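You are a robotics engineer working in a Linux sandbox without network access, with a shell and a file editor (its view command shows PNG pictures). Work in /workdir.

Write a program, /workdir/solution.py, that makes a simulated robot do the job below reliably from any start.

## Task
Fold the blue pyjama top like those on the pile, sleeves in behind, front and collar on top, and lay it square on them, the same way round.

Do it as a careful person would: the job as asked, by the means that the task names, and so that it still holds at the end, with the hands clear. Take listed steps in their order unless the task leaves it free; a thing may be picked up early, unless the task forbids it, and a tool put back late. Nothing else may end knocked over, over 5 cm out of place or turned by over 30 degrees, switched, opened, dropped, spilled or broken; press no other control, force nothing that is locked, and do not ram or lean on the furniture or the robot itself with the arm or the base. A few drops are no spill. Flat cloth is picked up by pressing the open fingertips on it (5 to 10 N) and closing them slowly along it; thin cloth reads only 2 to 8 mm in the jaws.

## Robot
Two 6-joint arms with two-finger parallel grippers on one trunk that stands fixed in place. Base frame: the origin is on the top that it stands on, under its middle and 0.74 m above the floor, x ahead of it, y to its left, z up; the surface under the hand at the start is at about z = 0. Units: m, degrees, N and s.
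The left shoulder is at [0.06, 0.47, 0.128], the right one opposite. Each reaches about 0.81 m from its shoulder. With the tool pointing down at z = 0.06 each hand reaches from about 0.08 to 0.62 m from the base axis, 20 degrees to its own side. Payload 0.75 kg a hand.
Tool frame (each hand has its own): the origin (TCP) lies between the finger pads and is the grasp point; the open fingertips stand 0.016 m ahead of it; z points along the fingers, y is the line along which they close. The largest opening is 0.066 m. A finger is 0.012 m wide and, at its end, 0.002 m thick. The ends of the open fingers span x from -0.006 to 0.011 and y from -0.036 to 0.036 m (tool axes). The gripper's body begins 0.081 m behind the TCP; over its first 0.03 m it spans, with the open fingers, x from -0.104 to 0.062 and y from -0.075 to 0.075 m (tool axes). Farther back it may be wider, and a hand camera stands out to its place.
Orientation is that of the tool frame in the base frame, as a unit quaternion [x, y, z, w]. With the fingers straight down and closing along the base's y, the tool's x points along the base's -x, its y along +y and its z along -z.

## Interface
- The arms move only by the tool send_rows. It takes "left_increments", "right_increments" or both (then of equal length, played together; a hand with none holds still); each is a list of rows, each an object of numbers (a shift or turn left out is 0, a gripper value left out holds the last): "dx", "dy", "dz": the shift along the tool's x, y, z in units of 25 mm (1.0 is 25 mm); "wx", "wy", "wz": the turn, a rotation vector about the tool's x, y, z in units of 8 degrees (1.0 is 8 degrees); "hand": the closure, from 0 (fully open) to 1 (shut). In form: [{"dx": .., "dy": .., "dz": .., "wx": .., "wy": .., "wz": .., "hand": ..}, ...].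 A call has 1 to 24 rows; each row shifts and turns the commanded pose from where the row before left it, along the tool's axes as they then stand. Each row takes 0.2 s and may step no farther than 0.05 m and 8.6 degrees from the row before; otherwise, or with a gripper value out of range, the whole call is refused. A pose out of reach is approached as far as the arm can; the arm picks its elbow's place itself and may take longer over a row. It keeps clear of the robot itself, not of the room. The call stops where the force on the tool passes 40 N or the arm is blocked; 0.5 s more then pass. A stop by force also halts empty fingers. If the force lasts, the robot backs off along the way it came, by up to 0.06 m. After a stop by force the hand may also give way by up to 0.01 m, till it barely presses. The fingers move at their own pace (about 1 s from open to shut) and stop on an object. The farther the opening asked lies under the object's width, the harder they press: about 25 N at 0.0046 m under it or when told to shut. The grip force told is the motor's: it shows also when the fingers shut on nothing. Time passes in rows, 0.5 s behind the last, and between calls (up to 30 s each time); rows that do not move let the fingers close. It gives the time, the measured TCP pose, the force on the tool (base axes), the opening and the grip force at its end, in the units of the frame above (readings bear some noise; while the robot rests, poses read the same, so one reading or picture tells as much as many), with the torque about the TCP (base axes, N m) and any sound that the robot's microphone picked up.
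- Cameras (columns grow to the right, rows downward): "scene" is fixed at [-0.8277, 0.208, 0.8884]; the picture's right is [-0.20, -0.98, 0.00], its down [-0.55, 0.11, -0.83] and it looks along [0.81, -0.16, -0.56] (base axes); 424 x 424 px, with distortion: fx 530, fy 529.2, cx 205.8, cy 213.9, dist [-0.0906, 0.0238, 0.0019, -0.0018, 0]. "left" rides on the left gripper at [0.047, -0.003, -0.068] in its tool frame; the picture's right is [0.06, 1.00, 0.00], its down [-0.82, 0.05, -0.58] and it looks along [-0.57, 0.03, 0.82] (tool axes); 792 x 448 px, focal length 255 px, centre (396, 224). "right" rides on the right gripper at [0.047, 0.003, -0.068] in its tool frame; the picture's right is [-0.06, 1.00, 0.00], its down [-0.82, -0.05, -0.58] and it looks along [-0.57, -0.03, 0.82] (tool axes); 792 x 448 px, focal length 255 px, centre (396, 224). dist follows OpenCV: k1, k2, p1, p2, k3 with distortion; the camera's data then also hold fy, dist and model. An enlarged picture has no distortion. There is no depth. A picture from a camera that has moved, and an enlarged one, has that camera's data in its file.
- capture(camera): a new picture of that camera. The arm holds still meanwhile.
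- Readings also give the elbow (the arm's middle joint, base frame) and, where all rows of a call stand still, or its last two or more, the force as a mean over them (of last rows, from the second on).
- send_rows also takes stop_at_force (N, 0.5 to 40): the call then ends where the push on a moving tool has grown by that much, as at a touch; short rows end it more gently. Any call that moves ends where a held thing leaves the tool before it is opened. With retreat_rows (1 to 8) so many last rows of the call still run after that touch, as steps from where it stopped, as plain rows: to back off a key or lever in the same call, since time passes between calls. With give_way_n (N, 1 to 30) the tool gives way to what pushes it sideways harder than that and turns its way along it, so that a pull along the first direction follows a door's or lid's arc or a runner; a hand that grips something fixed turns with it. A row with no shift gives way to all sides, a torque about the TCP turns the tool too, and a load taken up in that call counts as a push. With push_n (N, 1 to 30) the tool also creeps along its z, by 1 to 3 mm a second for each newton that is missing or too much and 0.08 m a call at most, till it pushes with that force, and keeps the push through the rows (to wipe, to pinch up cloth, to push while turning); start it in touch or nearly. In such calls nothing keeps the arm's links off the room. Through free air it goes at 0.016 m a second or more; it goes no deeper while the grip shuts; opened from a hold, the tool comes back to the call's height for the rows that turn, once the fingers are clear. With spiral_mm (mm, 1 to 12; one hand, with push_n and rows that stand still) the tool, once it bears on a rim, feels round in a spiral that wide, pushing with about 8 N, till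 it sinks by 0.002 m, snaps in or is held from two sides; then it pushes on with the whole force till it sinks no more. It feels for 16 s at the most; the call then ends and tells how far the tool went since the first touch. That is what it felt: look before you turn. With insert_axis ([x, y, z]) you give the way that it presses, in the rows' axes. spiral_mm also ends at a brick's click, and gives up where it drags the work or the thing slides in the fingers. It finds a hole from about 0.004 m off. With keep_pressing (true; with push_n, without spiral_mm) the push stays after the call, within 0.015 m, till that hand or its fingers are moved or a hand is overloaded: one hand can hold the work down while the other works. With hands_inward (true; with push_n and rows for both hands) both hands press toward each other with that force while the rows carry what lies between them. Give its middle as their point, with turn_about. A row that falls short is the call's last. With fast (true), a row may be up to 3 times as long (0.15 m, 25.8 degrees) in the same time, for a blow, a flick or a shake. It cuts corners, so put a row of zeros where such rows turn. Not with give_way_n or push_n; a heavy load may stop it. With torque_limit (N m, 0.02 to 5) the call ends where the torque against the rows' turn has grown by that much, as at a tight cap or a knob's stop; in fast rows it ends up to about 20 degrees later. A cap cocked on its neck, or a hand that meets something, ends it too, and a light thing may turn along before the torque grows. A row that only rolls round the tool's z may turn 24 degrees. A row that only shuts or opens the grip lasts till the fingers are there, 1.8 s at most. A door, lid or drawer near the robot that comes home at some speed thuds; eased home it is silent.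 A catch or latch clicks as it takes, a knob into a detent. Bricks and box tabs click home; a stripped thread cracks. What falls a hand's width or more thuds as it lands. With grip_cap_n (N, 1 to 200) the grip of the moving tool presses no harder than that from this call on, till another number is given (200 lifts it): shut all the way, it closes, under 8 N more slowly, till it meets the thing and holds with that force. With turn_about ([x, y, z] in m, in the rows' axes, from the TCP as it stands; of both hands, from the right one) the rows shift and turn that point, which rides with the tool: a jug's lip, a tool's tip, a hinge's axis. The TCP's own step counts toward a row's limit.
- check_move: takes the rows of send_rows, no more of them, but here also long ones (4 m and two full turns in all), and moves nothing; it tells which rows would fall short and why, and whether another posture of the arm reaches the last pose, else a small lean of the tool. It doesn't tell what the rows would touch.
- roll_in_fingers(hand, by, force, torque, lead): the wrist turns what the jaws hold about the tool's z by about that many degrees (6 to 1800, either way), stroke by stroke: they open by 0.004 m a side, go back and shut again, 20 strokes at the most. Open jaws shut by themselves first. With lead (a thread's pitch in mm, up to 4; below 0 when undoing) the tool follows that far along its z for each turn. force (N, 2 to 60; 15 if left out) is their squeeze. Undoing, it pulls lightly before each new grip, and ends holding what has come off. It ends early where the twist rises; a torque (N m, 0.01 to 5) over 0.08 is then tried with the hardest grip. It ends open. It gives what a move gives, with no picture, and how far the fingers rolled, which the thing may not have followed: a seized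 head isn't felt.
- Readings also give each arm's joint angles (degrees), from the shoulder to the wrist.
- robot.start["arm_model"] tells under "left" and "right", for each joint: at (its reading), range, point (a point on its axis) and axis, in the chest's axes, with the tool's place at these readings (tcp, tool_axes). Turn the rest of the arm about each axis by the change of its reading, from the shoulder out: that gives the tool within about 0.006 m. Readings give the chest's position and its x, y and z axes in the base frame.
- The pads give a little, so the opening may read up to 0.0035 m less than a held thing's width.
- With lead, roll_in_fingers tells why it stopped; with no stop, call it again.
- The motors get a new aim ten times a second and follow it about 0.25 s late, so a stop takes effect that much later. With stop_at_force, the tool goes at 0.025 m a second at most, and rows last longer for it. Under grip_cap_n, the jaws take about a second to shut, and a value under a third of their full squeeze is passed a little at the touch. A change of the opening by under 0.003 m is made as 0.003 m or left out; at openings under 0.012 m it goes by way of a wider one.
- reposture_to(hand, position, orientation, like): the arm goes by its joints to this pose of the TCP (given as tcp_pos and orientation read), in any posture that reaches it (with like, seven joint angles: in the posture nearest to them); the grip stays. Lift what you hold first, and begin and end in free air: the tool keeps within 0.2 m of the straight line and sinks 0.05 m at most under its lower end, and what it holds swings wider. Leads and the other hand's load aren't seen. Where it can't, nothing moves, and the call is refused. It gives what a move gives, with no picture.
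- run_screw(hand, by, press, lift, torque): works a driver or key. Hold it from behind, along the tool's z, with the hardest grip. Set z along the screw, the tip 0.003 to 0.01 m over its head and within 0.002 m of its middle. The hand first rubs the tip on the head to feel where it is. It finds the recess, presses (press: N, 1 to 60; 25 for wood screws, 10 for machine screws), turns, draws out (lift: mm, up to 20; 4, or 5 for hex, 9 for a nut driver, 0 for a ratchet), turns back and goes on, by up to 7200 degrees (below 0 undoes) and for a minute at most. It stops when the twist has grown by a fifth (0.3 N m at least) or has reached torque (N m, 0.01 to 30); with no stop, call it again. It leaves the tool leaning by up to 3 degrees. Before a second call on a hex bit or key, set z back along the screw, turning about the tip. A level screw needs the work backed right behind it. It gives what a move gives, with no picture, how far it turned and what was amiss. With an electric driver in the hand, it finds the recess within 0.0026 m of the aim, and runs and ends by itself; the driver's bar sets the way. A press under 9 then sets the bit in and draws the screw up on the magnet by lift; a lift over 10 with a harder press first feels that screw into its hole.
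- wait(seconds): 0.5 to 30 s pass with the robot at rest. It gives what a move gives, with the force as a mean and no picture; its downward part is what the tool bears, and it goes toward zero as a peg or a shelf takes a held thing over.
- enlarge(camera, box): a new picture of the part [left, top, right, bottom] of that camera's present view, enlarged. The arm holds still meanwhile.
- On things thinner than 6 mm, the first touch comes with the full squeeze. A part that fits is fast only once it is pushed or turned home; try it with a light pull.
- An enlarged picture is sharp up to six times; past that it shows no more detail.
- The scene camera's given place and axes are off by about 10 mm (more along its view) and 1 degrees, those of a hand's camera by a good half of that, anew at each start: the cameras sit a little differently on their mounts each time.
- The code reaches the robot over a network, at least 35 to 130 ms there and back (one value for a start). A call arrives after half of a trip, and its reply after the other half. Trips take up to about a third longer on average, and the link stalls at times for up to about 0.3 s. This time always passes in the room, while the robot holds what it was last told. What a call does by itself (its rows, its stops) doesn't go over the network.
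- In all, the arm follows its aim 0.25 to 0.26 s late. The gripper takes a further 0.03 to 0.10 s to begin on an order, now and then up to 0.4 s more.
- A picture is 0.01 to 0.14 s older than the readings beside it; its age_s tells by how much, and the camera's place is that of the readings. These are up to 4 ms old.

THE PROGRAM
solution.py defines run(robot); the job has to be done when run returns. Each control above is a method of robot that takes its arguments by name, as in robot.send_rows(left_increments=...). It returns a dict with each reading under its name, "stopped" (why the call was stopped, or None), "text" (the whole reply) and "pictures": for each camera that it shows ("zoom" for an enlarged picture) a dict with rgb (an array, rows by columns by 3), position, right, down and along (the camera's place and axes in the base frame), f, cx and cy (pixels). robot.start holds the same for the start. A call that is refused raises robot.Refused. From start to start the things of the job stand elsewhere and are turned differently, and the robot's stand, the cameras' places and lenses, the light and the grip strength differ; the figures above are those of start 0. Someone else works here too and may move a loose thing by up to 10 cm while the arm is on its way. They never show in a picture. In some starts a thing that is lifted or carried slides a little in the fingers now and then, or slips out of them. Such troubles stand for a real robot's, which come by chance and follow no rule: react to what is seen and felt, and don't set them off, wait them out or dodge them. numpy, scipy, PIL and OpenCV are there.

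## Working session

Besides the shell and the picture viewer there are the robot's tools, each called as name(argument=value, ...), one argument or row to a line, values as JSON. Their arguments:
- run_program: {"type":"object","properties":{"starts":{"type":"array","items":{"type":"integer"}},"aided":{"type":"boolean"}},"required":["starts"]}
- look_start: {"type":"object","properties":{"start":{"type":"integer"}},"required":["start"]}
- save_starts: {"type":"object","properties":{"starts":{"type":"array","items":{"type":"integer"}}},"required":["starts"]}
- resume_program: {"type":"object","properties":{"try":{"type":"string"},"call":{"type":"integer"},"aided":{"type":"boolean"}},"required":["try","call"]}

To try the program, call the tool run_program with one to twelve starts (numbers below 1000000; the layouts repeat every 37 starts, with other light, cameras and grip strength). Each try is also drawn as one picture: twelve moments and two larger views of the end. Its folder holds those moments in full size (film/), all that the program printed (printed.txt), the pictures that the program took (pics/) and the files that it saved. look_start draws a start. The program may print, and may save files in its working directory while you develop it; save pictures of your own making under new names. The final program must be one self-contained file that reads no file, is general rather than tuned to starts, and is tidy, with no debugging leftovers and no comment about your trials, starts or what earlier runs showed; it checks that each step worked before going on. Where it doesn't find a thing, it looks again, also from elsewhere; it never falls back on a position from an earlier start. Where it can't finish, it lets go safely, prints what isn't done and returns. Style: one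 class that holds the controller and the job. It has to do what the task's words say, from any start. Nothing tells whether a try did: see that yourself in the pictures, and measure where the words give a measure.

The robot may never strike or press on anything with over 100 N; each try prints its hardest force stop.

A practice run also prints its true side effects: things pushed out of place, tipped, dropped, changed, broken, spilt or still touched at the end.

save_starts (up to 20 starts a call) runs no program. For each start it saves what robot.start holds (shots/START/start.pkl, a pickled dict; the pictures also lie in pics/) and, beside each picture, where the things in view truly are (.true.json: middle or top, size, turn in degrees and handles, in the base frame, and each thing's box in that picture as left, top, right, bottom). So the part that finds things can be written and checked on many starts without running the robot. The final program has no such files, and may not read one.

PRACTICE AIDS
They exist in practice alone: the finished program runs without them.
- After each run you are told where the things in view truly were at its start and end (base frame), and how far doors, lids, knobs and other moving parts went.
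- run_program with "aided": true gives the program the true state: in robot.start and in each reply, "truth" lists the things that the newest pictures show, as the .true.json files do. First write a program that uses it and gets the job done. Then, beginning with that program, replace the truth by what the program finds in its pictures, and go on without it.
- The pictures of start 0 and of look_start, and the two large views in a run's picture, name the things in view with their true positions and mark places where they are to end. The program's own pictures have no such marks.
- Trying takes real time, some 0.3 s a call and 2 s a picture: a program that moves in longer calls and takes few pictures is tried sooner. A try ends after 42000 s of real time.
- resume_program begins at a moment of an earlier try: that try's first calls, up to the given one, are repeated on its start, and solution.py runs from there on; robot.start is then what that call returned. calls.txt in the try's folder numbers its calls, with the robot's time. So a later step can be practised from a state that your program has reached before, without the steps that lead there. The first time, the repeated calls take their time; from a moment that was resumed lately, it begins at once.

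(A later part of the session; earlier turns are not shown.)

```bash
cd /workdir && cat src/b_ctrl.py
```

```text
class Folder:
    """The arms' controller and the folding job."""

    def __init__(self, robot):
        self.robot = robot
        self.state = robot.start
        self.errors = {hand: np.zeros(12) for hand in SIDES}
        self.command = {hand: self.read_pose(hand) for hand in SIDES}
        self.seat = {}
        for hand in SIDES:
            p, axes = self.command[hand]
            picture = robot.start["pictures"][hand]
            self.seat[hand] = (axes.T @ (picture["position"] - p), axes.T @ self.camera_axes(picture))
        self.white = {hand: None for hand in SIDES}
        self.brightest = {hand: np.zeros((448, 792), np.float32) for hand in SIDES}
        self.pile = None  # x, y and yaw of the pile as last seen
        self.pile_home = None  # where the pile belongs, while it stands elsewhere
        self.side = 1  # the sign of y on the pile's side of the table
        self.edge = WORK_DEPTH  # x of the table's far edge
        self.cloth = np.zeros(MAP_SHAPE, bool)  # the cells that the blue top covered at the last look
        self.push_table = None

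    # ------------------------------------------------------------------- poses

    def read_pose(self, hand):
        return (np.array(self.state[hand + "_tcp_pos"], float),
                Rotation.from_quat(self.state[hand + "_orientation"]).as_matrix())

    def true_joints(self, hand, pose):
        q = inverse(hand, *pose)
        if np.isnan(q).any():
            q = np.array(self.state[hand + "_joint angles"])[[0, 1, 3, 4, 5, 6]]
        return q + self.errors[hand][:6]

    def pose(self, hand):
        """Where the hand truly is."""
        return forward(hand, self.true_joints(hand, self.read_pose(hand)))

    def aim(self, hand):
        """Where the hand is told to be, in true terms."""
        return forward(hand, self.true_joints(hand, self.command[hand]))

    def gap(self, hand):
        return self.state[hand + "_finger_gap"]

    @staticmethod
    def cheapest(hand, p, axes, cost):
        """Of many poses, the one of least cost that the arm reaches."""
        p, axes = np.broadcast_to(p, axes.shape[:-1]).reshape(-1, 3), axes.reshape(-1, 3, 3)
        cost = np.where(reaches(hand, p, axes), np.ravel(cost), np.inf)
        if not np.isfinite(cost).any():
            raise GiveUp(f"the {hand} hand cannot reach {p[0].round(2)}")
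        return p[cost.argmin()], axes[cost.argmin()]

    def nearest(self, hand, p, axes):
        """The pose, leant over as little as the arm demands."""
        tilt, swing = np.meshgrid(np.arange(0, 112, 2.0), np.arange(-180, 180, 30.0))
        toward = rot(2, heading(p - SHOULDER[hand]) + swing)
        turned = toward @ rot(1, -tilt) @ np.swapaxes(toward, -1, -2) @ axes
        return self.cheapest(hand, p, turned, tilt * (1 + 0.3 * np.abs(np.sin(np.radians(swing)))))

    def facing(self, hand, p, lean=0.0):
        """A pose in the arm's own plane that leans outward by about lean."""
        return self.nearest(hand, np.asarray(p, float), tool(heading(p - SHOULDER[hand]), lean))

    def home(self, hand):
        return self.facing(hand, [0.30, 0.36 * SIGN[hand], 0.32])

    def aside(self, hand):
        return self.facing(hand, [0.33, 0.52 * SIGN[hand], 0.36], 20)

    def lifted(self, hands, height):
        return {hand: self.nearest(hand, self.aim(hand)[0] + height * UP, self.aim(hand)[1]) for hand in hands}

    def pinch_pose(self, hand, xy, along, lean, play):
        """A pose on xy that leans along a heading and closes across it, give or take play degrees."""
        yaw, tilt, roll = np.meshgrid(np.arange(-play, play + 1, 10.0), np.arange(-40, 41, 5.0), [0, 180])
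        p, axes = touching(xy, tool(along + yaw, tilt, roll))
        cost = np.abs(tilt - lean) + 0.5 * np.abs(yaw) + 0.15 * np.abs(inverse(hand, p, axes)[..., 5])
        return self.cheapest(hand, p, axes, np.where(reaches(hand, p + 0.07 * UP, axes), cost, np.inf))

    @staticmethod
    def pair(offers):
        """Of each hand's offers (positions, axes, costs), the cheapest two that are in reach and clear of each other."""
        poses, costs = {}, {}
        for hand, (p, axes, cost) in offers.items():
            lowest = (arm_balls(hand, p, axes)[0][..., 2] - BALL_RADII).min(-1)
            cost = cost + 8 * (45 - inverse(hand, p, axes)[:, 2]).clip(0) ** 2
            order = np.argsort(cost)
            order = order[(reaches(hand, p, axes) & (lowest > np.minimum(p[:, 2] - 0.03, 0.12)))[order]]
            order = np.r_[order[:30], order[30:430:8]]
            poses[hand], costs[hand] = (p[order], axes[order]), cost[order]
        room = separation([part[:, None] for part in poses["left"]], poses["right"])
        total = np.where(room > 0.022, costs["left"][:, None] + costs["right"], np.inf)
        if not np.isfinite(total).any():
            raise GiveUp("the hands cannot reach there together")
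        chosen = np.unravel_index(total.argmin(), total.shape)
        return {hand: (poses[hand][0][index], poses[hand][1][index]) for hand, index in zip(SIDES, chosen)}

    def carrying(self, points, along, before):
        """Poses that hold cloth at two points with the jaws across a heading, upright and like those before."""
        tilt, swing, yaw = (a.ravel() for a in np.meshgrid(np.arange(0, 111, 5.0), np.arange(0, 360, 15.0), [-16, 0, 16]))
        tilt, swing, yaw = (a[(tilt > 0) | (swing == 0)] for a in (tilt, swing, yaw))
        axes = rot(2, along + swing) @ rot(1, -tilt) @ rot(2, -swing) @ tool(yaw)
        cost = tilt ** 2 * (1 + 0.5 * np.sin(np.radians(swing)) ** 2) + 3 * yaw ** 2
        turn = {hand: np.degrees(Rotation.from_matrix(before[hand][1].T @ axes).magnitude()) for hand in SIDES}
        return self.pair({hand: (points[hand] - 0.008 * axes[..., 2], axes, cost + 0.5 * turn[hand] ** 2) for hand in SIDES})

    # ------------------------------------------------------------------ motion

    def play(self, paths, grip=None, **options):
        """Send each hand through its true poses, one a row. Tells whether it got there."""
        rows = {hand: [forward(hand, inverse(hand, *pose) - self.errors[hand][:6]) for pose in path]
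                for hand, path in paths.items()}
        if any(np.isnan(p).any() for hand in rows for p, _ in rows[hand]):
            raise GiveUp("a hand's way leaves its reach")
        count = len(next(iter(rows.values())))
        closure = [None] * count if grip is None else np.broadcast_to(grip, count)
        for first in range(0, count, 24):
            increments = {hand + "_increments": [self.row(hand, pose, shut) for pose, shut in
                                                 zip(rows[hand][first:first + 24], closure[first:])] for hand in rows}
            self.state = self.robot.send_rows(**increments, **options)
            if not self.follow(paths):
                return False
        return True

    def row(self, hand, pose, closure):
        p, axes = self.command[hand]
        shift = axes.T @ (pose[0] - p) / 0.025
        turn = Rotation.from_matrix(axes.T @ pose[1]).as_rotvec(degrees=True) / 8
        self.command[hand] = pose
        row = dict(zip(("dx", "dy", "dz", "wx", "wy", "wz"), map(float, (*shift, *turn))))
        return row if closure is None else dict(row, hand=float(closure))

    def follow(self, hands):
        """Take over the measured pose as the command where the robot has done so."""
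        astray = any(np.linalg.norm(self.read_pose(hand)[0] - self.command[hand][0]) > 0.045 for hand in hands)
        if self.state["stopped"] or astray or "measured one" in self.state["text"]:
            for hand in hands:
                self.command[hand] = self.read_pose(hand)
            return False
        return True

    @staticmethod
    def swinging(hand, start, end):
        """A curve (from 0..1 to poses) on which the joints turn evenly."""
        qa, qb = inverse(hand, *start), inverse(hand, *end)
        return lambda t: forward(hand, qa + t[:, None] * (qb - qa))

    def straight(self, hand, start, end):
        """A curve on which the TCP keeps to a line."""
        spin = Rotation.from_matrix(start[1].T @ end[1]).as_rotvec()

        def curve(t):
            axes = start[1] @ Rotation.from_rotvec(t[:, None] * spin).as_matrix()
            if np.linalg.norm(spin) > np.radians(75):
                axes = self.swinging(hand, start, end)(t)[1]
            return start[0] + t[:, None] * (end[0] - start[0]), axes
        return curve

    def route(self, goals, shape, step, turn):
        """Rows through successive goals ({hand: pose}), none longer than step and turn."""
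        now = {hand: self.aim(hand) for hand in SIDES if any(hand in goal for goal in goals)}
        paths = {hand: [] for hand in now}
        fine = np.linspace(0, 1, 25)
        for goal in goals:
            curves = {hand: shape(hand, now[hand], goal.get(hand, now[hand])) for hand in now}
            effort = np.full(len(fine) - 1, 1e-9)
            for p, axes in (curve(fine) for curve in curves.values()):
                angle = np.degrees(Rotation.from_matrix(np.swapaxes(axes[:-1], 1, 2) @ axes[1:]).magnitude())
                effort = np.max([effort, np.linalg.norm(np.diff(p, axis=0), axis=1) / step, angle / turn], axis=0)
            total = np.r_[0, np.cumsum(effort)]
            times = np.interp(np.linspace(0, total[-1], int(np.ceil(total[-1])) + 1)[1:], total, fine)
            for hand in now:
                paths[hand] += zip(*curves[hand](times))
                now[hand] = paths[hand][-1]
        return paths

    def move(self, *goals, step=0.04, grip=None):
        return self.play(self.route(goals, self.straight, step, 7.5), grip)

    def is_free(self, paths):
        """Whether ways keep off the robot, off each other and above the things on the table."""
        poses = {hand: [np.array(part) for part in zip(self.aim(hand), *paths.get(hand, []))] for hand in SIDES}
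        rooms = [separation(poses["left"], poses["right"]) - 0.03]
        for hand in paths:
            centres = arm_balls(hand, *poses[hand])[0]
            rooms += [clearance(hand, *poses[hand]) - 0.012, (centres[..., 2] - BALL_RADII).min(-1) - 0.125,
                      WORK_DEPTH - (centres[..., 0] + BALL_RADII).max(-1)]
        return all(room.min() > min(0, room[0], room[-1]) - 0.008 for room in rooms) and rooms[0][-1] > -0.02

    def travel(self, goal, grip=None):
        """Go quickly through free air: at once, one hand after the other, or by way of home."""
        for _ in range(3):
            singles = [{hand: pose} for hand, pose in goal.items()]
            homes = {hand: self.home(hand) for hand in SIDES}
            for stages, shape in itertools.product(([goal], singles, singles[::-1], [homes, goal]),
                                                   (self.swinging, self.straight)):
                paths = self.route(stages, shape, 0.08, 17.0)
                if self.is_free(paths):
                    break
            else:
                paths = self.route([homes, goal], self.swinging, 0.08, 17.0)
            if self.play({hand: path + path[-1:] for hand, path in paths.items()}, grip, fast=True):
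                return
        raise GiveUp("the arms are blocked")

    def hold_still(self, hands, closure, **options):
        return self.play({hand: [self.aim(hand)] * len(closure) for hand in hands}, closure, **options)

    def press(self, hands, closure, force):
        """Push the fingertips down while the jaws take the given closures."""
        before = {hand: self.command[hand] for hand in hands}
        if self.hold_still(hands, closure, push_n=force):
            for hand, (p, axes) in before.items():
                self.command[hand] = (p + axes[:, 2] * ((self.read_pose(hand)[0] - p) @ axes[:, 2] + 0.008), axes)

    def holding(self):
        return all(self.gap(hand) > 0.0012 for hand in SIDES)

    def pinch(self, poses, opening, force=6.0):
        """Come down on the poses from above, press, and gather the cloth. Tells whether both hands hold some."""
        start = 1 - opening / 0.066
        self.travel({hand: self.nearest(hand, p + 0.1 * UP, axes) for hand, (p, axes) in poses.items()}, start)
        self.move(*[{hand: (p + z * UP, axes) for hand, (p, axes) in poses.items()} for z in (0.02, 0.002)], step=0.03)
        self.press(SIDES, np.r_[np.full(4, start), np.linspace(start, 1, 2 + int(opening / 0.025))[1:]], force)
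        if any(self.gap(hand) > 0.012 for hand in SIDES):
            self.hold_still(SIDES, [1.0, 1.0])
        return self.holding()

    def release(self, opening, rise=0.09):
        self.hold_still(SIDES, np.full(2, 1 - opening / 0.066))
        self.move(self.lifted(SIDES, rise))

    # ----------------------------------------------------------------- cameras

    @staticmethod
    def camera_axes(picture):
        return Rotation.from_matrix(np.c_[picture["right"], picture["down"], picture["along"]]).as_matrix()

    def camera(self, hand, q, errors):
        """True place and axes of a hand's camera for joint readings q."""
        p, axes = forward(hand, q + errors[:6])
        place, turn = self.seat[hand]
        return p + axes @ (place + errors[6:9] / 1000), axes @ turn @ Rotation.from_rotvec(errors[9:], True).as_matrix()

    def look(self, hand, box=None):
        """A picture of a hand's camera, whole or a box enlarged, with the camera's true pose."""
        if box is None:
            picture = self.robot.capture(camera=hand)["pictures"][hand]
        else:
            picture = self.robot.enlarge(camera=hand, box=box)["pictures"]["zoom"]
        axes = self.camera_axes(picture) @ self.seat[hand][1].T
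        q = self.true_joints(hand, (picture["position"] - axes @ self.seat[hand][0], axes)) - self.errors[hand][:6]
        view = dict(hand=hand, q=q, rgb=picture["rgb"], f=picture["f"],
                    centre=np.array([picture["cx"], picture["cy"]]) - 0.5)
        view["origin"], view["axes"] = self.camera(hand, q, self.errors[hand])
        view["white"] = self.table_colour(view)
        return view

    def settle_at(self, poses):
        self.travel(poses, 0.0)
        self.state = self.robot.wait(seconds=0.5)

    def table_colour(self, view):
        """The bare table's colour in a picture; its last known colour if too little of it shows."""
        rows, cols = np.mgrid[2:view["rgb"].shape[0]:4, 2:view["rgb"].shape[1]:4]
        spots = on_plane(view, np.stack([cols, rows], -1))
        rgb = view["rgb"][rows, cols].astype(np.float32) + 1
        known = self.white[view["hand"]]
        tint = rgb / (1.0 if known is None else known / known.max())
        grey = tint.max(-1) < (1.35 if known is None else 1.15) * tint.min(-1)
        grey &= (np.abs(spots[..., 0] - 0.18) < 0.18) & (np.abs(spots[..., 1]) < 0.6)
        grey &= rgb.mean(-1) > 0.5 * np.percentile(rgb.mean(-1), 90)
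        if grey.sum() > 500:
            self.white[view["hand"]] = np.median(rgb[grey], axis=0)
        elif known is None:
            return np.percentile(rgb, 85, axis=(0, 1)).astype(np.float32)
        return self.white[view["hand"]]

    @staticmethod
    def box_around(pixels, margin):
        """The smallest box of the picture's shape that holds the pixels."""
        low, high = np.min(pixels, 0) - margin, np.max(pixels, 0) + margin
        size = np.array([792, 448]) * np.clip(((high - low) / [792, 448]).max(), 0.2, 1.0)
        corner = np.clip((low + high - size) / 2, 0, [792, 448] - size)
        return [int(round(v)) for v in (*corner, *(corner + size))]

    def poses_that_show(self, hand, place, radius):
        """Joint angles, drawn at random, at which the camera sees a disc on the table clear of the fingers."""
        random = np.random.default_rng(0)
        p = random.uniform([0.12, -0.1, 0.16], [0.44, 0.62, 0.42], (30000, 3)) * [1, SIGN[hand], 1]
        axes = tool(heading(p - SHOULDER[hand]) + random.uniform(-60, 60, len(p)), random.uniform(-35, 45, len(p)),
                    random.uniform(-120, 120, len(p)))
        rim = place + at(radius * direction(np.arange(0, 360, 90)), 0.0)
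        seen = (rim - (p + axes @ self.seat[hand][0])[:, None]) @ axes @ self.seat[hand][1]
        u, v = np.moveaxis(seen[..., :2] / np.maximum(seen[..., 2:], 1e-3), -1, 0)
        shows = ((np.abs(u) < 1.2) & (v > -0.82) & ((v < -0.25) | (np.abs(u) < 0.4 + 0.3 * v)) & (v < 0.6)).all(-1)
        p, axes = p[shows], axes[shows]
        q = inverse(hand, p, axes)
        easy = (q[:, 4] > 20) & (np.abs(q[:, 3]) < 60) & (np.abs(q[:, 5]) < 130) & ((p - HAND * axes[..., 2])[:, 0] > 0.15)
        return q[easy & reaches(hand, p, axes, 0.04)]

    # ------------------------------------------------------------- calibration

    def sight_pile(self, hand):
        """Picture the pile. Gives its rough place and, if they show, its stars' pixels."""
        view = self.look(hand)
        self.brightest[hand] = np.maximum(self.brightest[hand], sum(colours(view)) / 3)
        pink = largest_blob(closed(pink_mask(colours(view)), 2))
        if pink.sum() < 250:
            return None, None
        pixels = np.argwhere(pink)[:, ::-1]
        place = on_plane(view, pixels, 0.045).mean(0)
        view = self.look(hand, self.box_around(pixels, 8))
        match = match_stars(view, largest_blob(pink_mask(colours(view))), 0.048)
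        if match is None:
            return place, None
        return place, dict(view, rgb=None, stars=match[0], pixels=match[1])

    def find_pile(self):
        """Search the table with both cameras for the pile."""
        for x, y, yaw in ((0.30, 0.34, -10), (0.20, 0.25, -20), (0.40, 0.45, 0), (0.32, 0.15, -60)):
            self.travel({hand: (np.array([x, y * SIGN[hand], 0.33]), tool(yaw * SIGN[hand], -2)) for hand in SIDES}, 0)
            places = [self.sight_pile(hand)[0] for hand in SIDES]
            places = [place for place in places if place is not None]
            if places:
                return max(places, key=lambda place: abs(place[1]))
        raise GiveUp("no pile is in sight")

    @staticmethod
    def star_points(pile):
        return STARS @ rot(2, pile[2]).T + [pile[0], pile[1], 0.0]

    def star_rays(self, hand, q, errors, points):
        origin, axes = self.camera(hand, q, errors)
        v = (points - origin) @ axes
        return v[:, :2] / v[:, 2:]

    def telling_poses(self, hand, place, count):
        """Poses that show the pile and together tell most about the arm's errors."""
        points = self.star_points([place[0], place[1], 0.0])
        offers = []
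        for q in self.poses_that_show(hand, place, 0.1)[:120]:
            base = self.star_rays(hand, q, np.zeros(12), points)
            slope = [self.star_rays(hand, q, 0.01 * e * ERROR_SPREAD, points) - base for e in np.eye(12)]
            slope += [self.star_rays(hand, q, np.zeros(12), points + 0.001 * e) - base for e in np.eye(3)[:2]]
            slope = np.array(slope).reshape(14, -1) / 0.01 / 0.003
            offers.append((q, slope @ slope.T))
        chosen, knowledge = [], np.eye(14)
        while offers and len(chosen) < count:
            q, gain = offers.pop(int(np.argmax([np.linalg.slogdet(knowledge + gain)[1] for _, gain in offers])))
            chosen.append(q)
            knowledge = knowledge + gain
        ordered = [inverse(hand, *self.aim(hand))]
        while chosen:
            ordered.append(chosen.pop(int(np.argmin([np.abs(q - ordered[-1]).max() for q in chosen]))))
        return [forward(hand, q) for q in ordered[1:]]

    def fit_errors(self, sights):
        """Fit both arms' errors and the pile's pose to the sights. Gives each sight's miss in degrees."""
        first = sights[0]
        tips = {hand: finger_tips(self.brightest[hand]) for hand in SIDES}
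        yaw, shift = fit_rigid(STARS[first["stars"], :2], on_plane(first, first["pixels"], 0.048)[:, :2])

        def misses(x):
            points = self.star_points(x[24:])
            return [self.star_rays(s["hand"], s["q"], x[12 * SIDES.index(s["hand"]):][:12], points[s["stars"]])
                    - (s["pixels"] - s["centre"]) / s["f"] for s in sights]

        def residuals(x):
            parts = [miss.ravel() / 0.003 for miss in misses(x)] + [x[:24] / np.tile(ERROR_SPREAD, 2)]
            for hand, errors in zip(SIDES, x[:24].reshape(2, 12)):
                if tips[hand] is not None:
                    place, turn = self.seat[hand]
                    v = (FINGER_TIPS - place - errors[6:9] / 1000) @ turn
                    v = v @ Rotation.from_rotvec(errors[9:], True).as_matrix()
                    seen = (tips[hand] - [395.5, 223.5]) / 255.3
                    parts.append((v[:, :2] / v[:, 2:] - seen).ravel() / 0.006)
            return np.concatenate(parts)

        x = np.r_[np.zeros(24), shift, yaw]
        for loss in ("linear", "soft_l1"):
            x = least_squares(residuals, x, loss=loss, f_scale=2.0, x_scale="jac", max_nfev=30).x
        self.errors = dict(zip(SIDES, x[:24].reshape(2, 12)))
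        self.pile = x[24:]
        return np.array([np.degrees(np.abs(miss).mean()) for miss in misses(x)])

    def gather_sights(self):
        """Look at the print on the pile from many poses of each arm."""
        place, sights = self.find_pile(), []
        for hand in sorted(SIDES, key=lambda hand: -SIGN[hand] * place[1]):
            self.travel({OTHER[hand]: self.aside(OTHER[hand]), hand: self.home(hand)})
            for pose in self.telling_poses(hand, place, 8):
                self.settle_at({hand: pose})
                sights += filter(None, self.sight_pile(hand)[1:])
            if sights:
                self.fit_errors(sights)
                place = at(self.pile, 0.045)
        return sights

    def calibrate(self):
        """Learn where hands, cameras and the pile truly are."""
        for _ in range(3):
            self.errors = {hand: np.zeros(12) for hand in SIDES}
            sights = self.gather_sights()
            if len(sights) >= 8:
                misses = self.fit_errors(sights)
                good = [sight for sight, miss in zip(sights, misses) if miss < 0.3]
                if len(good) >= len(sights) - 2 and all(sum(s["hand"] == hand for s in good) >= 4 for hand in SIDES):
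                    return self.fit_errors(good)
        raise GiveUp("the cameras cannot be calibrated on the pile")

    # ------------------------------------------------------ the table from above

    def from_above(self, view, z):
        """A picture laid onto the map of the table: its colours, and where it shows anything."""
        pixels, depth = project(view, at(MAP, z))
        pixels = pixels.astype(np.float32)
        rgb = cv2.remap(view["rgb"].astype(np.float32) / view["white"], pixels, None, cv2.INTER_LINEAR)
        free = (~grown(self.brightest[view["hand"]] < 0.55, 4)).astype(np.uint8)
        shown = cv2.remap(free, pixels, None, cv2.INTER_NEAREST) > 0
        return rgb, shown & (depth > 0.05) & (pixels > 1).all(-1) & (pixels < [790, 446]).all(-1)

    def overlook(self, hand, spot):
        """A pose whose camera sees a band along x through the spot, clear of the fingers."""
        tilt, height, back = np.meshgrid(np.arange(-4, 56, 4), np.arange(0.32, 0.53, 0.03), [0.0, 0.04, 0.08, 0.12])
        axes = tool(-90 * SIGN[hand], tilt)
        ray = axes @ rot(1, -8) @ UP
        p = at(spot + back[..., None] * unit([0.28, 0.25 * SIGN[hand]] - spot), 0.0)
        p = p + ray * (height / ray[..., 2])[..., None] - axes @ self.seat[hand][0]
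        return self.cheapest(hand, p, axes, np.abs(tilt) - 120 * height + 500 * back)

    def survey(self, centre):
        """The table from above around a spot, each cell from its steepest view. Notes where the blue top lies."""
        steepest, mosaic = np.zeros(MAP_SHAPE), np.zeros(MAP_SHAPE + (3,), np.float32)
        bare = np.zeros(MAP_SHAPE, bool)
        for inner in SIDES:
            offsets = {hand: SIGN[hand] * (0.08 if hand == inner else 0.31) for hand in SIDES}
            self.settle_at({hand: self.overlook(hand, centre + np.array([0.0, offsets[hand]])) for hand in SIDES})
            for hand in SIDES:
                view = self.look(hand)
                rgb, shown = self.from_above(view, 0.004)
                steep = shown * view["origin"][2] / np.linalg.norm(MAP - view["origin"][:2], axis=2).clip(0.05)
                steep[grown(opened((rgb.max(2) < 0.3) & ~blue_mask(rgb), 4), 3)] *= 0.01
                mosaic[steep > steepest] = rgb[steep > steepest]
                steepest = np.maximum(steepest, steep)
                bare |= (steep > 1.2) & (rgb.min(2) > 0.4) & ~grown(solid(blue_mask(rgb) | ~shown), 2)
        self.cloth = largest_blob(opened(solid(blue_mask(mosaic)) & ~bare, 2))
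        return mosaic
```

```bash
cd /workdir && cat src/c1_push.py src/c2_spread.py
```

```text
    # -------------------------------------------------------- sliding the pile

    def viewpoint(self, hand, radius):
        """Poses from which a hand looks steeply down on the pile, with the other one out of its way."""
        place = at(self.pile, PILE_TOP)
        q = self.poses_that_show(hand, place, radius)
        if not len(q):
            return {hand: self.home(hand)}
        p, axes = forward(hand, q)
        slant = np.linalg.norm((p + axes @ self.seat[hand][0] - place)[:, :2], axis=1) / p[:, 2]
        best = np.argmin(slant + np.abs(q - inverse(hand, *self.aim(hand))).max(1) / 400)
        return {hand: (p[best], axes[best]), OTHER[hand]: self.aside(OTHER[hand])}

    def locate_pile(self, hand):
        """See where the pile now stands by its outline, from more than one side if need be."""
        for viewer, radius in ((hand, 0.14), (hand, 0.18), (OTHER[hand], 0.16)):
            self.settle_at(self.viewpoint(viewer, radius))
            rgb, shown = self.from_above(self.look(viewer), 0.045 if self.cloth.any() else 0.07)
            inside = pink_mask(np.moveaxis(rgb, -1, 0)) | green_mask(rgb) | (blue_mask(rgb) & ~self.cloth.any())
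            found = fit_square(solid(inside & shown), shown & ~grown(self.cloth, 5), self.pile)
            if found is not None:
                self.pile = found
                return
        raise GiveUp("the pile is not in sight")

    def push_styles(self, tips):
        """For fingertip poses (x, y, heading), a bit for each of the PUSH_STYLES in which a hand can stand there."""
        corner, size, shape = np.array([-0.12, -0.7, 0.0]), np.array([0.02, 0.02, 15.0]), (33, 71, 24)
        if self.push_table is None:
            grid = np.moveaxis(np.indices(shape), 0, -1) * size + corner
            self.push_table = np.zeros(shape, np.uint8)
            for bit, (hand, style) in enumerate(PUSH_STYLES):
                fit = [reaches(hand, *pushing_pose(grid, style, z), 0.018) for z in (PUSH_LEVEL, 0.11)]
                self.push_table[fit[0] & fit[1]] |= 1 << bit
            self.push_table[[0, -1]] = self.push_table[:, [0, -1]] = 0
        x, y, turn = np.moveaxis(np.rint((tips - corner) / size).astype(int), -1, 0)
        return self.push_table[x.clip(0, shape[0] - 1), y.clip(0, shape[1] - 1), turn % shape[2]]

    def pile_room(self):
        """A function that tells how much room piles have from everything else and from the table's edge."""
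        taken = self.cloth | (np.linalg.norm(MAP, axis=2) < POST_FOOT[0]) | (np.abs(MAP[..., 0] - 0.24) > 0.31)
        for hand in SIDES:
            taken |= np.linalg.norm(MAP - SHOULDER[hand][:2], axis=2) < ARM_BASE[0] - 0.01
        distance = CELL * (ndimage.distance_transform_edt(~taken) - ndimage.distance_transform_edt(taken))
        rim = np.array([(a, b) for a in np.linspace(-1, 1, 5) for b in np.linspace(-1, 1, 5) if 1 in (abs(a), abs(b))])

        def room(piles):
            points = piles[..., None, :2] + HALF * rim @ rot(2, -piles[..., 2])[..., :2, :2]
            return np.minimum(on_map(distance, points).min(-1), self.edge - 0.07 - piles[..., 0])
        return room

    def plan_push(self, goal):
        """The first of the fewest pushes that take the pile to the goal: its side, curve, length and styles."""
        room = self.pile_room()
        margin = min(0.022, room(self.pile) - 0.003, room(goal) - 0.003)
        off_cloth = ~grown(self.cloth, 22)
        side, curve, length = np.meshgrid(np.arange(4), PUSH_CURVES, np.arange(0, 0.25, 0.015), indexing="ij")
        piles, firsts, seen, best = self.pile[None], None, set(), (pose_miss(self.pile, goal) - 0.01, None)
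        for depth in range(7):
            ends, tips = pushed(piles[:, None, None, None], side, curve, length)
            tips[..., 0, :2] -= 0.035 * direction(tips[..., 0, 2])
            styles = self.push_styles(tips) * on_map(off_cloth, tips) * (room(ends) > margin)
            styles = np.bitwise_and.accumulate(styles, axis=-1) * (length > 0)
            found = np.nonzero(styles)
            ends = ends[found]
            if not len(ends):
                break
            if firsts is None:
                firsts = np.c_[side[found[1:]], curve[found[1:]], length[found[1:]], styles[found]]
            else:
                firsts = firsts[found[0]]
            miss = pose_miss(ends, goal) + 0.004 * depth
            if miss.min() < best[0]:
                best = (miss.min(), firsts[miss.argmin()])
            if best[0] < 0.016 + 0.004 * depth:
                break
            order = np.argsort(miss)
            cells = np.rint(at(ends[order], wrap(ends[order, 2] - goal[2])) / [0.02, 0.02, 8]) @ [1e6, 1e3, 1]
            fresh = [index for index in np.sort(np.unique(cells, return_index=True)[1]) if cells[index] not in seen]
            seen.update(cells[fresh[:600]])
            piles, firsts = ends[order[fresh[:600]]], firsts[order[fresh[:600]]]
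        return best[1]

    def push(self, side, curve, length, styles):
        """Slide the pile along an arc with the tips of the open fingers. Gives the hand that did it."""
        ends, tips = pushed(self.pile, side, curve, np.linspace(0, length, 2 + int(length / 0.02)))
        before, after = (at(tip[:2] - back * direction(tip[2]), tip[2])
                         for tip, back in ((tips[0], 0.035), (tips[-1], 0.02)))
        way = np.vstack([before, before, tips, after, after])
        levels = np.r_[0.11, np.full(len(way) - 2, PUSH_LEVEL), 0.11]
        offers = []
        for bit, (hand, style) in enumerate(PUSH_STYLES):
            if int(styles) >> bit & 1:
                p, axes = pushing_pose(way, style, levels)
                reach = np.linalg.norm(p - SHOULDER[hand], axis=1).max()
                offers.append((10 * (~reaches(hand, p, axes, 0.008)).sum() + reach + 0.08 * (bit // 2), hand, p, axes))
        _, hand, p, axes = min(offers, key=lambda offer: offer[0])
        poses = [{hand: self.nearest(hand, *pose)} for pose in zip(p, axes)]
        self.travel({**poses[0], OTHER[hand]: self.aside(OTHER[hand])}, 0.0)
        self.move(poses[1], step=0.03)
        self.move(*poses[2:-1], step=0.02)
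        self.move(poses[-1])
        self.pile = ends[-1]
        return hand

    def slide_pile(self, goal, near_enough):
        """Push the pile to a pose, looking at it after every push. Tells whether it got there."""
        for _ in range(12):
            plan = self.plan_push(goal) if pose_miss(self.pile, goal) > near_enough else None
            if plan is None:
                break
            self.locate_pile(self.push(*plan))
        return pose_miss(self.pile, goal) < 1.6 * near_enough

    # ------------------------------------------------------- spreading the top

    def take_cuffs(self):
        """Pinch the cloth at its two farthest ends."""
        spots = dict(zip(SIDES, farthest_spots(self.cloth)))
        return self.pinch({hand: self.pinch_pose(hand, spots[hand], heading(spots[OTHER[hand]] - spots[hand]), 20, 40)
                           for hand in SIDES}, 0.066)

    def clothesline(self, x, y, z, half, lean=15):
        return {hand: self.facing(hand, [x, y + SIGN[hand] * half, z], lean) for hand in SIDES}

    def stretch(self, y):
        """Lift the cloth and draw it out till the arms feel its pull. Gives half the span, or None if it slipped."""
        self.move(self.lifted(SIDES, 0.06), self.clothesline(0.3, y, 0.25, 0.15, 30), step=0.045)
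        for half in np.r_[0.21, 0.26, 0.30, np.arange(0.33, 0.44, 0.014)]:
            self.move(self.clothesline(0.32, y, min(0.42, half + 0.12), half, 40), step=0.045)
            lag = sum(SIGN[hand] * (self.aim(hand)[0] - self.pose(hand)[0])[1] for hand in SIDES)
            if not self.holding():
                return None
            if lag > TAUT_LAG:
                break
        return half - (lag - TAUT_LAG) / 2

    def spread(self, y, toward):
        """Hang the top by its cuffs and lay it down doubled over, its collar toward +x or -x. Tells if it held."""
        half = self.stretch(y) if self.take_cuffs() else None
        if half is None:
            self.let_go()
            return False
        hem = 0.48 if toward > 0 and self.edge > 0.52 else min(0.19, self.edge - 0.245) + (0.245 if toward > 0 else 0)
        middle = y + self.side * (CUFF - half)
        way = [self.clothesline(hem - toward * on, middle, z, half) for on, z in SPREAD_WAY]
        self.move(way[0], step=0.04)
        self.move(*way[1:], step=0.035)
        self.move(self.clothesline(hem - toward * 0.23, y, 0.09, 0.24))
        held = self.holding()
        self.release(0.066)
        return held

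    def see_top(self, y, toward):
        mosaic = self.survey(np.array([0.3, y]))
        return measure_top(self.cloth, mosaic, np.array([toward, 0.0]))

    def align(self, top):
        """Draw the yoke by its shoulders over the body, till the neck lies at the hem. Tells if both hands held."""
        along, shift = top["axes"][:, 0], top["length"] - YOKE - 0.018
        poses = {}
        for sign, edge in top["shoulders"].items():
            out = sign * top["axes"][:, 1]
            hand = SIDES[int(out[1] < 0)]
            spot = top["origin"] + (edge - 0.016) * along + SHOULDER_PINCH * out
            poses[hand] = self.pinch_pose(hand, spot, heading(-out), 15, 0)
        held = self.pinch(poses, 0.035)
        if held:
            self.move(*[{hand: self.nearest(hand, p + at(on * along, z) + [0, 0.004 * SIGN[hand], 0], axes)
                         for hand, (p, axes) in poses.items()} for on, z in ALIGN_WAY(shift)], step=0.025)
        self.release(0.035)
        return held

    def let_go(self):
        """Lower what the hands hold, open them and lift them clear."""
        if any(0.0012 < self.gap(hand) < 0.02 for hand in SIDES):
            low = {hand: self.aim(hand)[0] for hand in SIDES}
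            self.move({hand: self.facing(hand, [0.28, np.clip(p[1], -0.4, 0.4), min(p[2], 0.12)], 15)
                       for hand, p in low.items()})
        self.release(0.066)
```

```bash
cd /workdir && cat src/c3_fold.py src/dev.py src/e12.py build.sh
```

```text
    # --------------------------------------------------- folding onto the pile

    def spot_pile(self):
        """See exactly where the pile stands, by its print."""
        for hand in sorted(SIDES, key=lambda hand: -SIGN[hand] * self.side):
            self.settle_at(self.viewpoint(hand, 0.12))
            sight = self.sight_pile(hand)[1]
            if sight:
                seen = [on_plane(sight, pixel, STARS[star, 2])[:2] for pixel, star in zip(sight["pixels"], sight["stars"])]
                yaw, shift = fit_rigid(STARS[sight["stars"], :2], np.array(seen))
                self.pile = np.r_[shift, yaw]
                return
        self.locate_pile(hand)

    def fold_onto_pile(self, top):
        """Pinch the top along one side fold, hang it over the pile and lay it down in pleats. Tells if it held."""
        toward = top["axes"][:, 0]
        sign = 1 if top["axes"][1, 1] * self.side > 0 else -1
        inner = SIDES[self.side > 0]
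        ends = {inner: min(top["shoulders"][sign] + 0.018, top["length"] - 0.02), OTHER[inner]: 0.018}
        start, span = heading(toward), ends[inner] - ends[OTHER[inner]]
        behind = 180 * (toward[0] < 0)
        lying, goal = top["origin"] + top["length"] / 2 * toward, start + wrap(self.pile[2] + 90 - start)
        lean = np.arange(-45, 46, 2.5)
        way = [self.pair({hand: (*touching(top["origin"] + top["axes"] @ [ends[hand], sign * SIDE_FOLD],
                                           tool(start + behind, lean)), lean ** 2) for hand in SIDES})]
        places = [(lying + share * ([0.29, 0.0] - lying), start + share * (goal - start), *place) for share, *place in RISE]
        places += [(self.pile[:2], goal, across, on, PILE_TOP + z, tilt) for across, on, z, tilt in PLEATS]
        for middle, angle, across, on, z, tilt in places:
            centre = middle + (on + ends[inner] - span / 2 - top["length"] / 2) * direction(angle)
            centre = at(centre + across * sign * direction(angle + 90), z)
            half = at(direction(angle) * np.sqrt((span + LINE_PULL) ** 2 - tilt ** 2), -tilt) / 2
            way.append(self.carrying({inner: centre + half, OTHER[inner]: centre - half}, angle + behind, way[-1]))
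        grips, rise, hang, pleats = way[0], way[1:1 + len(RISE)], way[1 + len(RISE):][:2], way[3 + len(RISE):]
        if not self.pinch(grips, LINE_OPENING):
            self.let_go()
            return False
        self.move(*rise, step=0.04)
        self.move(*hang, step=0.02)
        self.lay(pleats)
        held = self.holding()
        self.hold_still(SIDES, [0.55, 0.55])
        self.move({hand: self.nearest(hand, self.aim(hand)[0] - 0.04 * self.aim(hand)[1][:, 2], self.aim(hand)[1])
                   for hand in SIDES})
        self.move(self.lifted(SIDES, 0.08))
        return held

    def lay(self, pleats):
        self.state = self.robot.wait(seconds=1.0)
        self.move(*pleats, step=0.022)


import time, pickle, traceback
np.set_printoptions(precision=3, suppress=True, linewidth=220)
_print = print
LOG = None
def print(*a, **k):
    global LOG
    if __name__ == "sol":
        return _print(*a, **k)
    LOG = LOG or open("log.txt", "w")
    _print(*a, **k, file=LOG); LOG.flush()
KNOWN = ("t:", "left_", "right_", "chest", "left joints", "right joints")
class Spy:
    def __init__(s, robot):
        s.r = robot; s.start = robot.start; s.Refused = robot.Refused; s.n = 0; s.T = {}; s.t0 = time.time(); s.t = 0; s.note(robot.start)
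    def note(s, out):
        for t in out.get("truth") or []: s.T[t["name"].replace("folded ", "").split()[0]] = t
    def __getattr__(s, name):
        def call(**kw):
            out = getattr(s.r, name)(**kw); s.n += 1
            s.t = out.get("t", s.t); s.note(out)
            extra = [l for l in out["text"].split("\n") if not l.startswith(KNOWN) and l != "taken" and not l.startswith("stops so far")]
            if extra and name not in ("check_move", "enlarge"): print(f"   #{s.n} {name} {[k for k in kw if 'incr' not in k]}:", " | ".join(extra)[:400])
            return out
        return call
class DevFolder(Folder):
    tag = "top"
    def __init__(s, robot):
        super().__init__(Spy(robot))
    def blue(s): return s.robot.T.get("blue")
    def true_pile(s, name="pink"):
        t = s.robot.T.get(name); return np.r_[t["centre"][:2], t["yaw"]] if t else np.zeros(3)
    def show(s, tag):
        print(f"[{tag}] #{s.robot.n} t={s.robot.t} wall={time.time()-s.robot.t0:.0f}", *[f"| {h[0]} {s.pose(h)[0]} e{((s.pose(h)[0]-s.aim(h)[0])*1000).round()} F{s.state[h+'_force']} g{s.gap(h)*1000:.1f}" for h in SIDES])
    def tell(s):
        b = s.blue()
        if b: print("      truth", b["own_corners"], b["neck"], b["top_z"], b["corners"])
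    def scene(s, tag, c=(0.3, 0, 0.1), rad=0.45):
        p = s.robot.start["pictures"]["scene"]
        v = np.array(c) - p["position"]; z = v @ p["along"]
        u, w = p["cx"] + p["f"] * (v @ p["right"]) / z, p["cy"] + p["f"] * (v @ p["down"]) / z; r = min(p["f"] * rad / z, 212)
        u, w = np.clip([u, w], r, 424 - r)
        im = s.robot.enlarge(camera="scene", box=[int(b) for b in (u - r, w - r, u + r, w + r)])["pictures"]["zoom"]["rgb"]
        s.save(tag, im); s.show(tag); s.tell()
    def number(s):
        import os
        return int(os.getcwd().split("start")[-1]) if "start" in os.getcwd() else s.fake_number
    def draw(s, tag, mosaic, marks=(), mask=None):
        im = np.ascontiguousarray(np.clip(mosaic * 220, 0, 255).astype(np.uint8))
        cv2.imwrite(f"m{s.robot.n:03d}_{tag}.png", np.clip(mosaic * 180, 0, 255).astype(np.uint8)[..., ::-1])
        if mask is not None: cv2.drawContours(im, cv2.findContours(mask.astype("u1"), 0, 1)[0], -1, (255, 140, 0), 1)
        b = s.blue(); pt = lambda p: tuple(int(round(c)) for c in to_cell(np.array(p)))
        for k, p in enumerate(b["own_corners"] + [b["neck"]] if b else []): cv2.circle(im, pt(p), 2, (255, 0, 0) if k < 2 else (255, 255, 0), -1)
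        for p in marks: cv2.circle(im, pt(p), 3, (0, 255, 0), 1)
        im[::50, ::50] = 0
        s.save(tag, im.transpose(1, 0, 2)[::-1, ::-1][30:390, 50:650])
    def survey(s, centre):
        m = super().survey(np.array(centre[:2], float)); s.draw(s.tag, m, mask=s.cloth); s.show(s.tag); s.tell(); s.keep(); s.mosaic = m; return m
    def calibrate(s):
        m = super().calibrate(); s.show("cal"); print("misses", m.round(2), "pile", s.pile, "true", s.true_pile()); return m
    def push(s, *plan):
        h = super().push(*plan); print("push", np.array(plan), h, "expect", s.pile); return h
    def locate_pile(s, hand):
        super().locate_pile(hand); print(f"   t={s.robot.t} seen", s.pile, "pink", s.true_pile(), "green", s.true_pile("green"))
    def play(s, paths, grip=None, **options):
        P = {h: [np.array(a) for a in zip(s.aim(h), *paths.get(h, []))] for h in SIDES}
        sep = separation(P["left"], P["right"]).min(); cl = min(clearance(h, *P[h]).min() for h in paths)
        if not (sep > 0.008 and cl > 0.002): print(f"   !! #{s.robot.n + 1} separation {sep:.3f} clearance {cl:.3f}")
        return super().play(paths, grip, **options)
    def keep(s):
        pickle.dump(dict(errors=s.errors, pile=s.pile, seat=s.seat, white=s.white, brightest={h: (s.brightest[h] * 100).clip(0, 255).astype("u1") for h in SIDES}), open("cal.pkl", "wb"))
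    def save(s, tag, im):
        cv2.imwrite(f"s{s.robot.n:03d}_{tag}.jpg", np.ascontiguousarray(im[..., ::-1]))
def run(robot):
    f = DevFolder(robot)
    try:
        experiment(f)
    except Exception:
        print(traceback.format_exc()); _print(traceback.format_exc()[-300:])
def _clothesline(s, *a):
    print(f"      line t={s.robot.t} span {s.pose('left')[0][1] - s.pose('right')[0][1]:.3f} lag", [round(1000 * SIGN[h] * (s.aim(h)[0] - s.pose(h)[0])[1]) for h in SIDES], "Fy", [s.state[h + "_force"][1] for h in SIDES], "gap", [s.gap(h) for h in SIDES]) if len(a) > 4 else None
    return Folder.clothesline(s, *a)
def _stretch(s, y):
    r = Folder.stretch(s, y); _clothesline(s, .3, 0, .3, .3, 10); print("half", r); s.scene("taut", (0.3, y, 0.3), 0.45); return r
def _pinch(s, *a):
    r = Folder.pinch(s, *a); s.show(f"pinch {r}"); return r
def _lay(s, pleats):
    s.state = s.robot.wait(seconds=1.0); c = at(s.pile, 0.3); s.scene("hang", c, 0.38)
    for k, part in enumerate((pleats[:2], pleats[2:4], pleats[4:])):
        s.move(*part, step=0.022); s.scene(f"z{k + 1}", at(s.pile, 0.2 - 0.05 * k), 0.28 - 0.04 * k)
def _finish(s):
    ims = []
    for h in sorted(SIDES, key=lambda h: -SIGN[h] * s.side):
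        s.settle_at(s.viewpoint(h, 0.16)); v = s.look(h); ims.append(s.rectified(v))
    s.travel({h: s.aside(h) for h in SIDES})
    s.save("end", np.hstack(ims)); s.scene("side", at(s.pile, 0.05), 0.17)
    b, p = s.blue(), s.true_pile(); M = rot(2, p[2])[:2, :2]
    if b: print("RESULT in pile axes: corners", ((np.array(b["corners"])[:, :2] - p[:2]) @ M).round(3).tolist(), "own", ((np.array(b["own_corners"] + [b["neck"]])[:, :2] - p[:2]) @ M).round(3).tolist(), {k: v for k, v in b.items() if k not in ("corners", "own_corners", "neck", "name")})
def _rectified(s, v, z=0.075):
    p = s.true_pile(); g = np.stack(np.meshgrid(np.arange(-170, 170), -np.arange(-170, 170)), -1) * 0.001
    px = project(v, at(g @ rot(2, p[2])[:2, :2].T + s.pile[:2], z))[0].astype("f4")
    im = np.ascontiguousarray((cv2.remap(v["rgb"].astype("f4") / v["white"], px, None, cv2.INTER_CUBIC) * 220).clip(0, 255).astype("u1"))
    cv2.rectangle(im, (68, 68), (272, 272), (255, 0, 0), 1); return im
DevFolder.clothesline, DevFolder.stretch, DevFolder.pinch, DevFolder.lay, DevFolder.finish, DevFolder.rectified = _clothesline, _stretch, _pinch, _lay, _finish, _rectified
def _carrying(s, points, along, before):
    try: r = Folder.carrying(s, points, along, before)
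    except GiveUp: print("!! carry", points, along); raise
    print("      carry", *[f"{h[0]} {points[h]} tilt {np.degrees(np.arccos(-r[h][1][2, 2])):.0f} q {inverse(h, *r[h]).round()}" for h in SIDES]); return r
DevFolder.carrying = _carrying
def grid(**kw): return kw
A1 = lambda s: [(0, 0.08), (s + 0.02, 0.08), (s + 0.03, 0.05), (s + 0.005, 0.012)]
A2 = lambda s: [(0, 0.065), (s + 0.035, 0.065), (s + 0.035, 0.045), (s + 0.01, 0.012)]
PLAN = {87: dict(), 81: dict(TAUT_LAG=0.03, back=1), 106: dict(TAUT_LAG=0.012), 89: dict(ALIGN_WAY=A1), 107: dict(ALIGN_WAY=A2), 78: dict(ALIGN_WAY=A1, TAUT_LAG=0.03),
        75: dict(ALIGN_WAY=A2, TAUT_LAG=0.012), 102: dict(), 77: dict(back=1), 90: dict(TAUT_LAG=0.03, ALIGN_WAY=A1), 97: dict(ALIGN_WAY=A2), 93: dict(TAUT_LAG=0.012)}
def experiment(f):
    V = PLAN.get(f.number(), {}); globals().update({k: v for k, v in V.items() if k.isupper()}); print(V)
    f.calibrate(); f.side = 1 if f.pile[1] > 0 else -1
    f.tag = "heap"; m = f.survey([0.3, -0.08 * f.side]); f.edge = far_edge(m); print("edge", f.edge)
    y, toward = -0.14 * f.side, -f.side
    stand = np.array([min(0.26, f.edge - 0.12), 0.205 * f.side, 90 + 90 * f.side])
    if f.pile_room()(stand) < 0.02:
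        print("blocked", f.spread(-0.24 * f.side, toward)); f.tag = "B"; print(f.see_top(-0.24 * f.side, toward))
    f.locate_pile(SIDES[f.side < 0]); home = f.pile.copy()
    print("OUT", f.slide_pile(stand, 0.022), f.true_pile())
    f.tag = "heap"; f.survey([0.3, y])
    for k in range(3):
        print("spread", f.spread(y, toward)); f.tag = "L"; top = f.see_top(y, toward); print(top)
        if top and 0.212 < top["length"] < 0.25 and top["waves"].max() < 0.012 and all(0.09 < e < 0.15 for e in top["shoulders"].values()): break
        if k == 1: return
    print("align", f.align(top)); f.tag = "A"; top = f.see_top(y, toward); print(top)
    if not top: return
    f.spot_pile(); print("pile", f.pile, f.true_pile())
    print("fold", f.fold_onto_pile(top)); f.finish()
    if V.get("back"):
        f.cloth[:] = False; print("BACK", f.slide_pile(home, 0.022)); f.finish()
#!/bin/bash
# build.sh EXPERIMENT : development build
cd /workdir; cat src/a_head.py src/b_ctrl.py src/c[0-9]_*.py src/dev.py src/$1.py > solution.py; cp solution.py tools/sol.py; python3 -m py_compile solution.py && date
```

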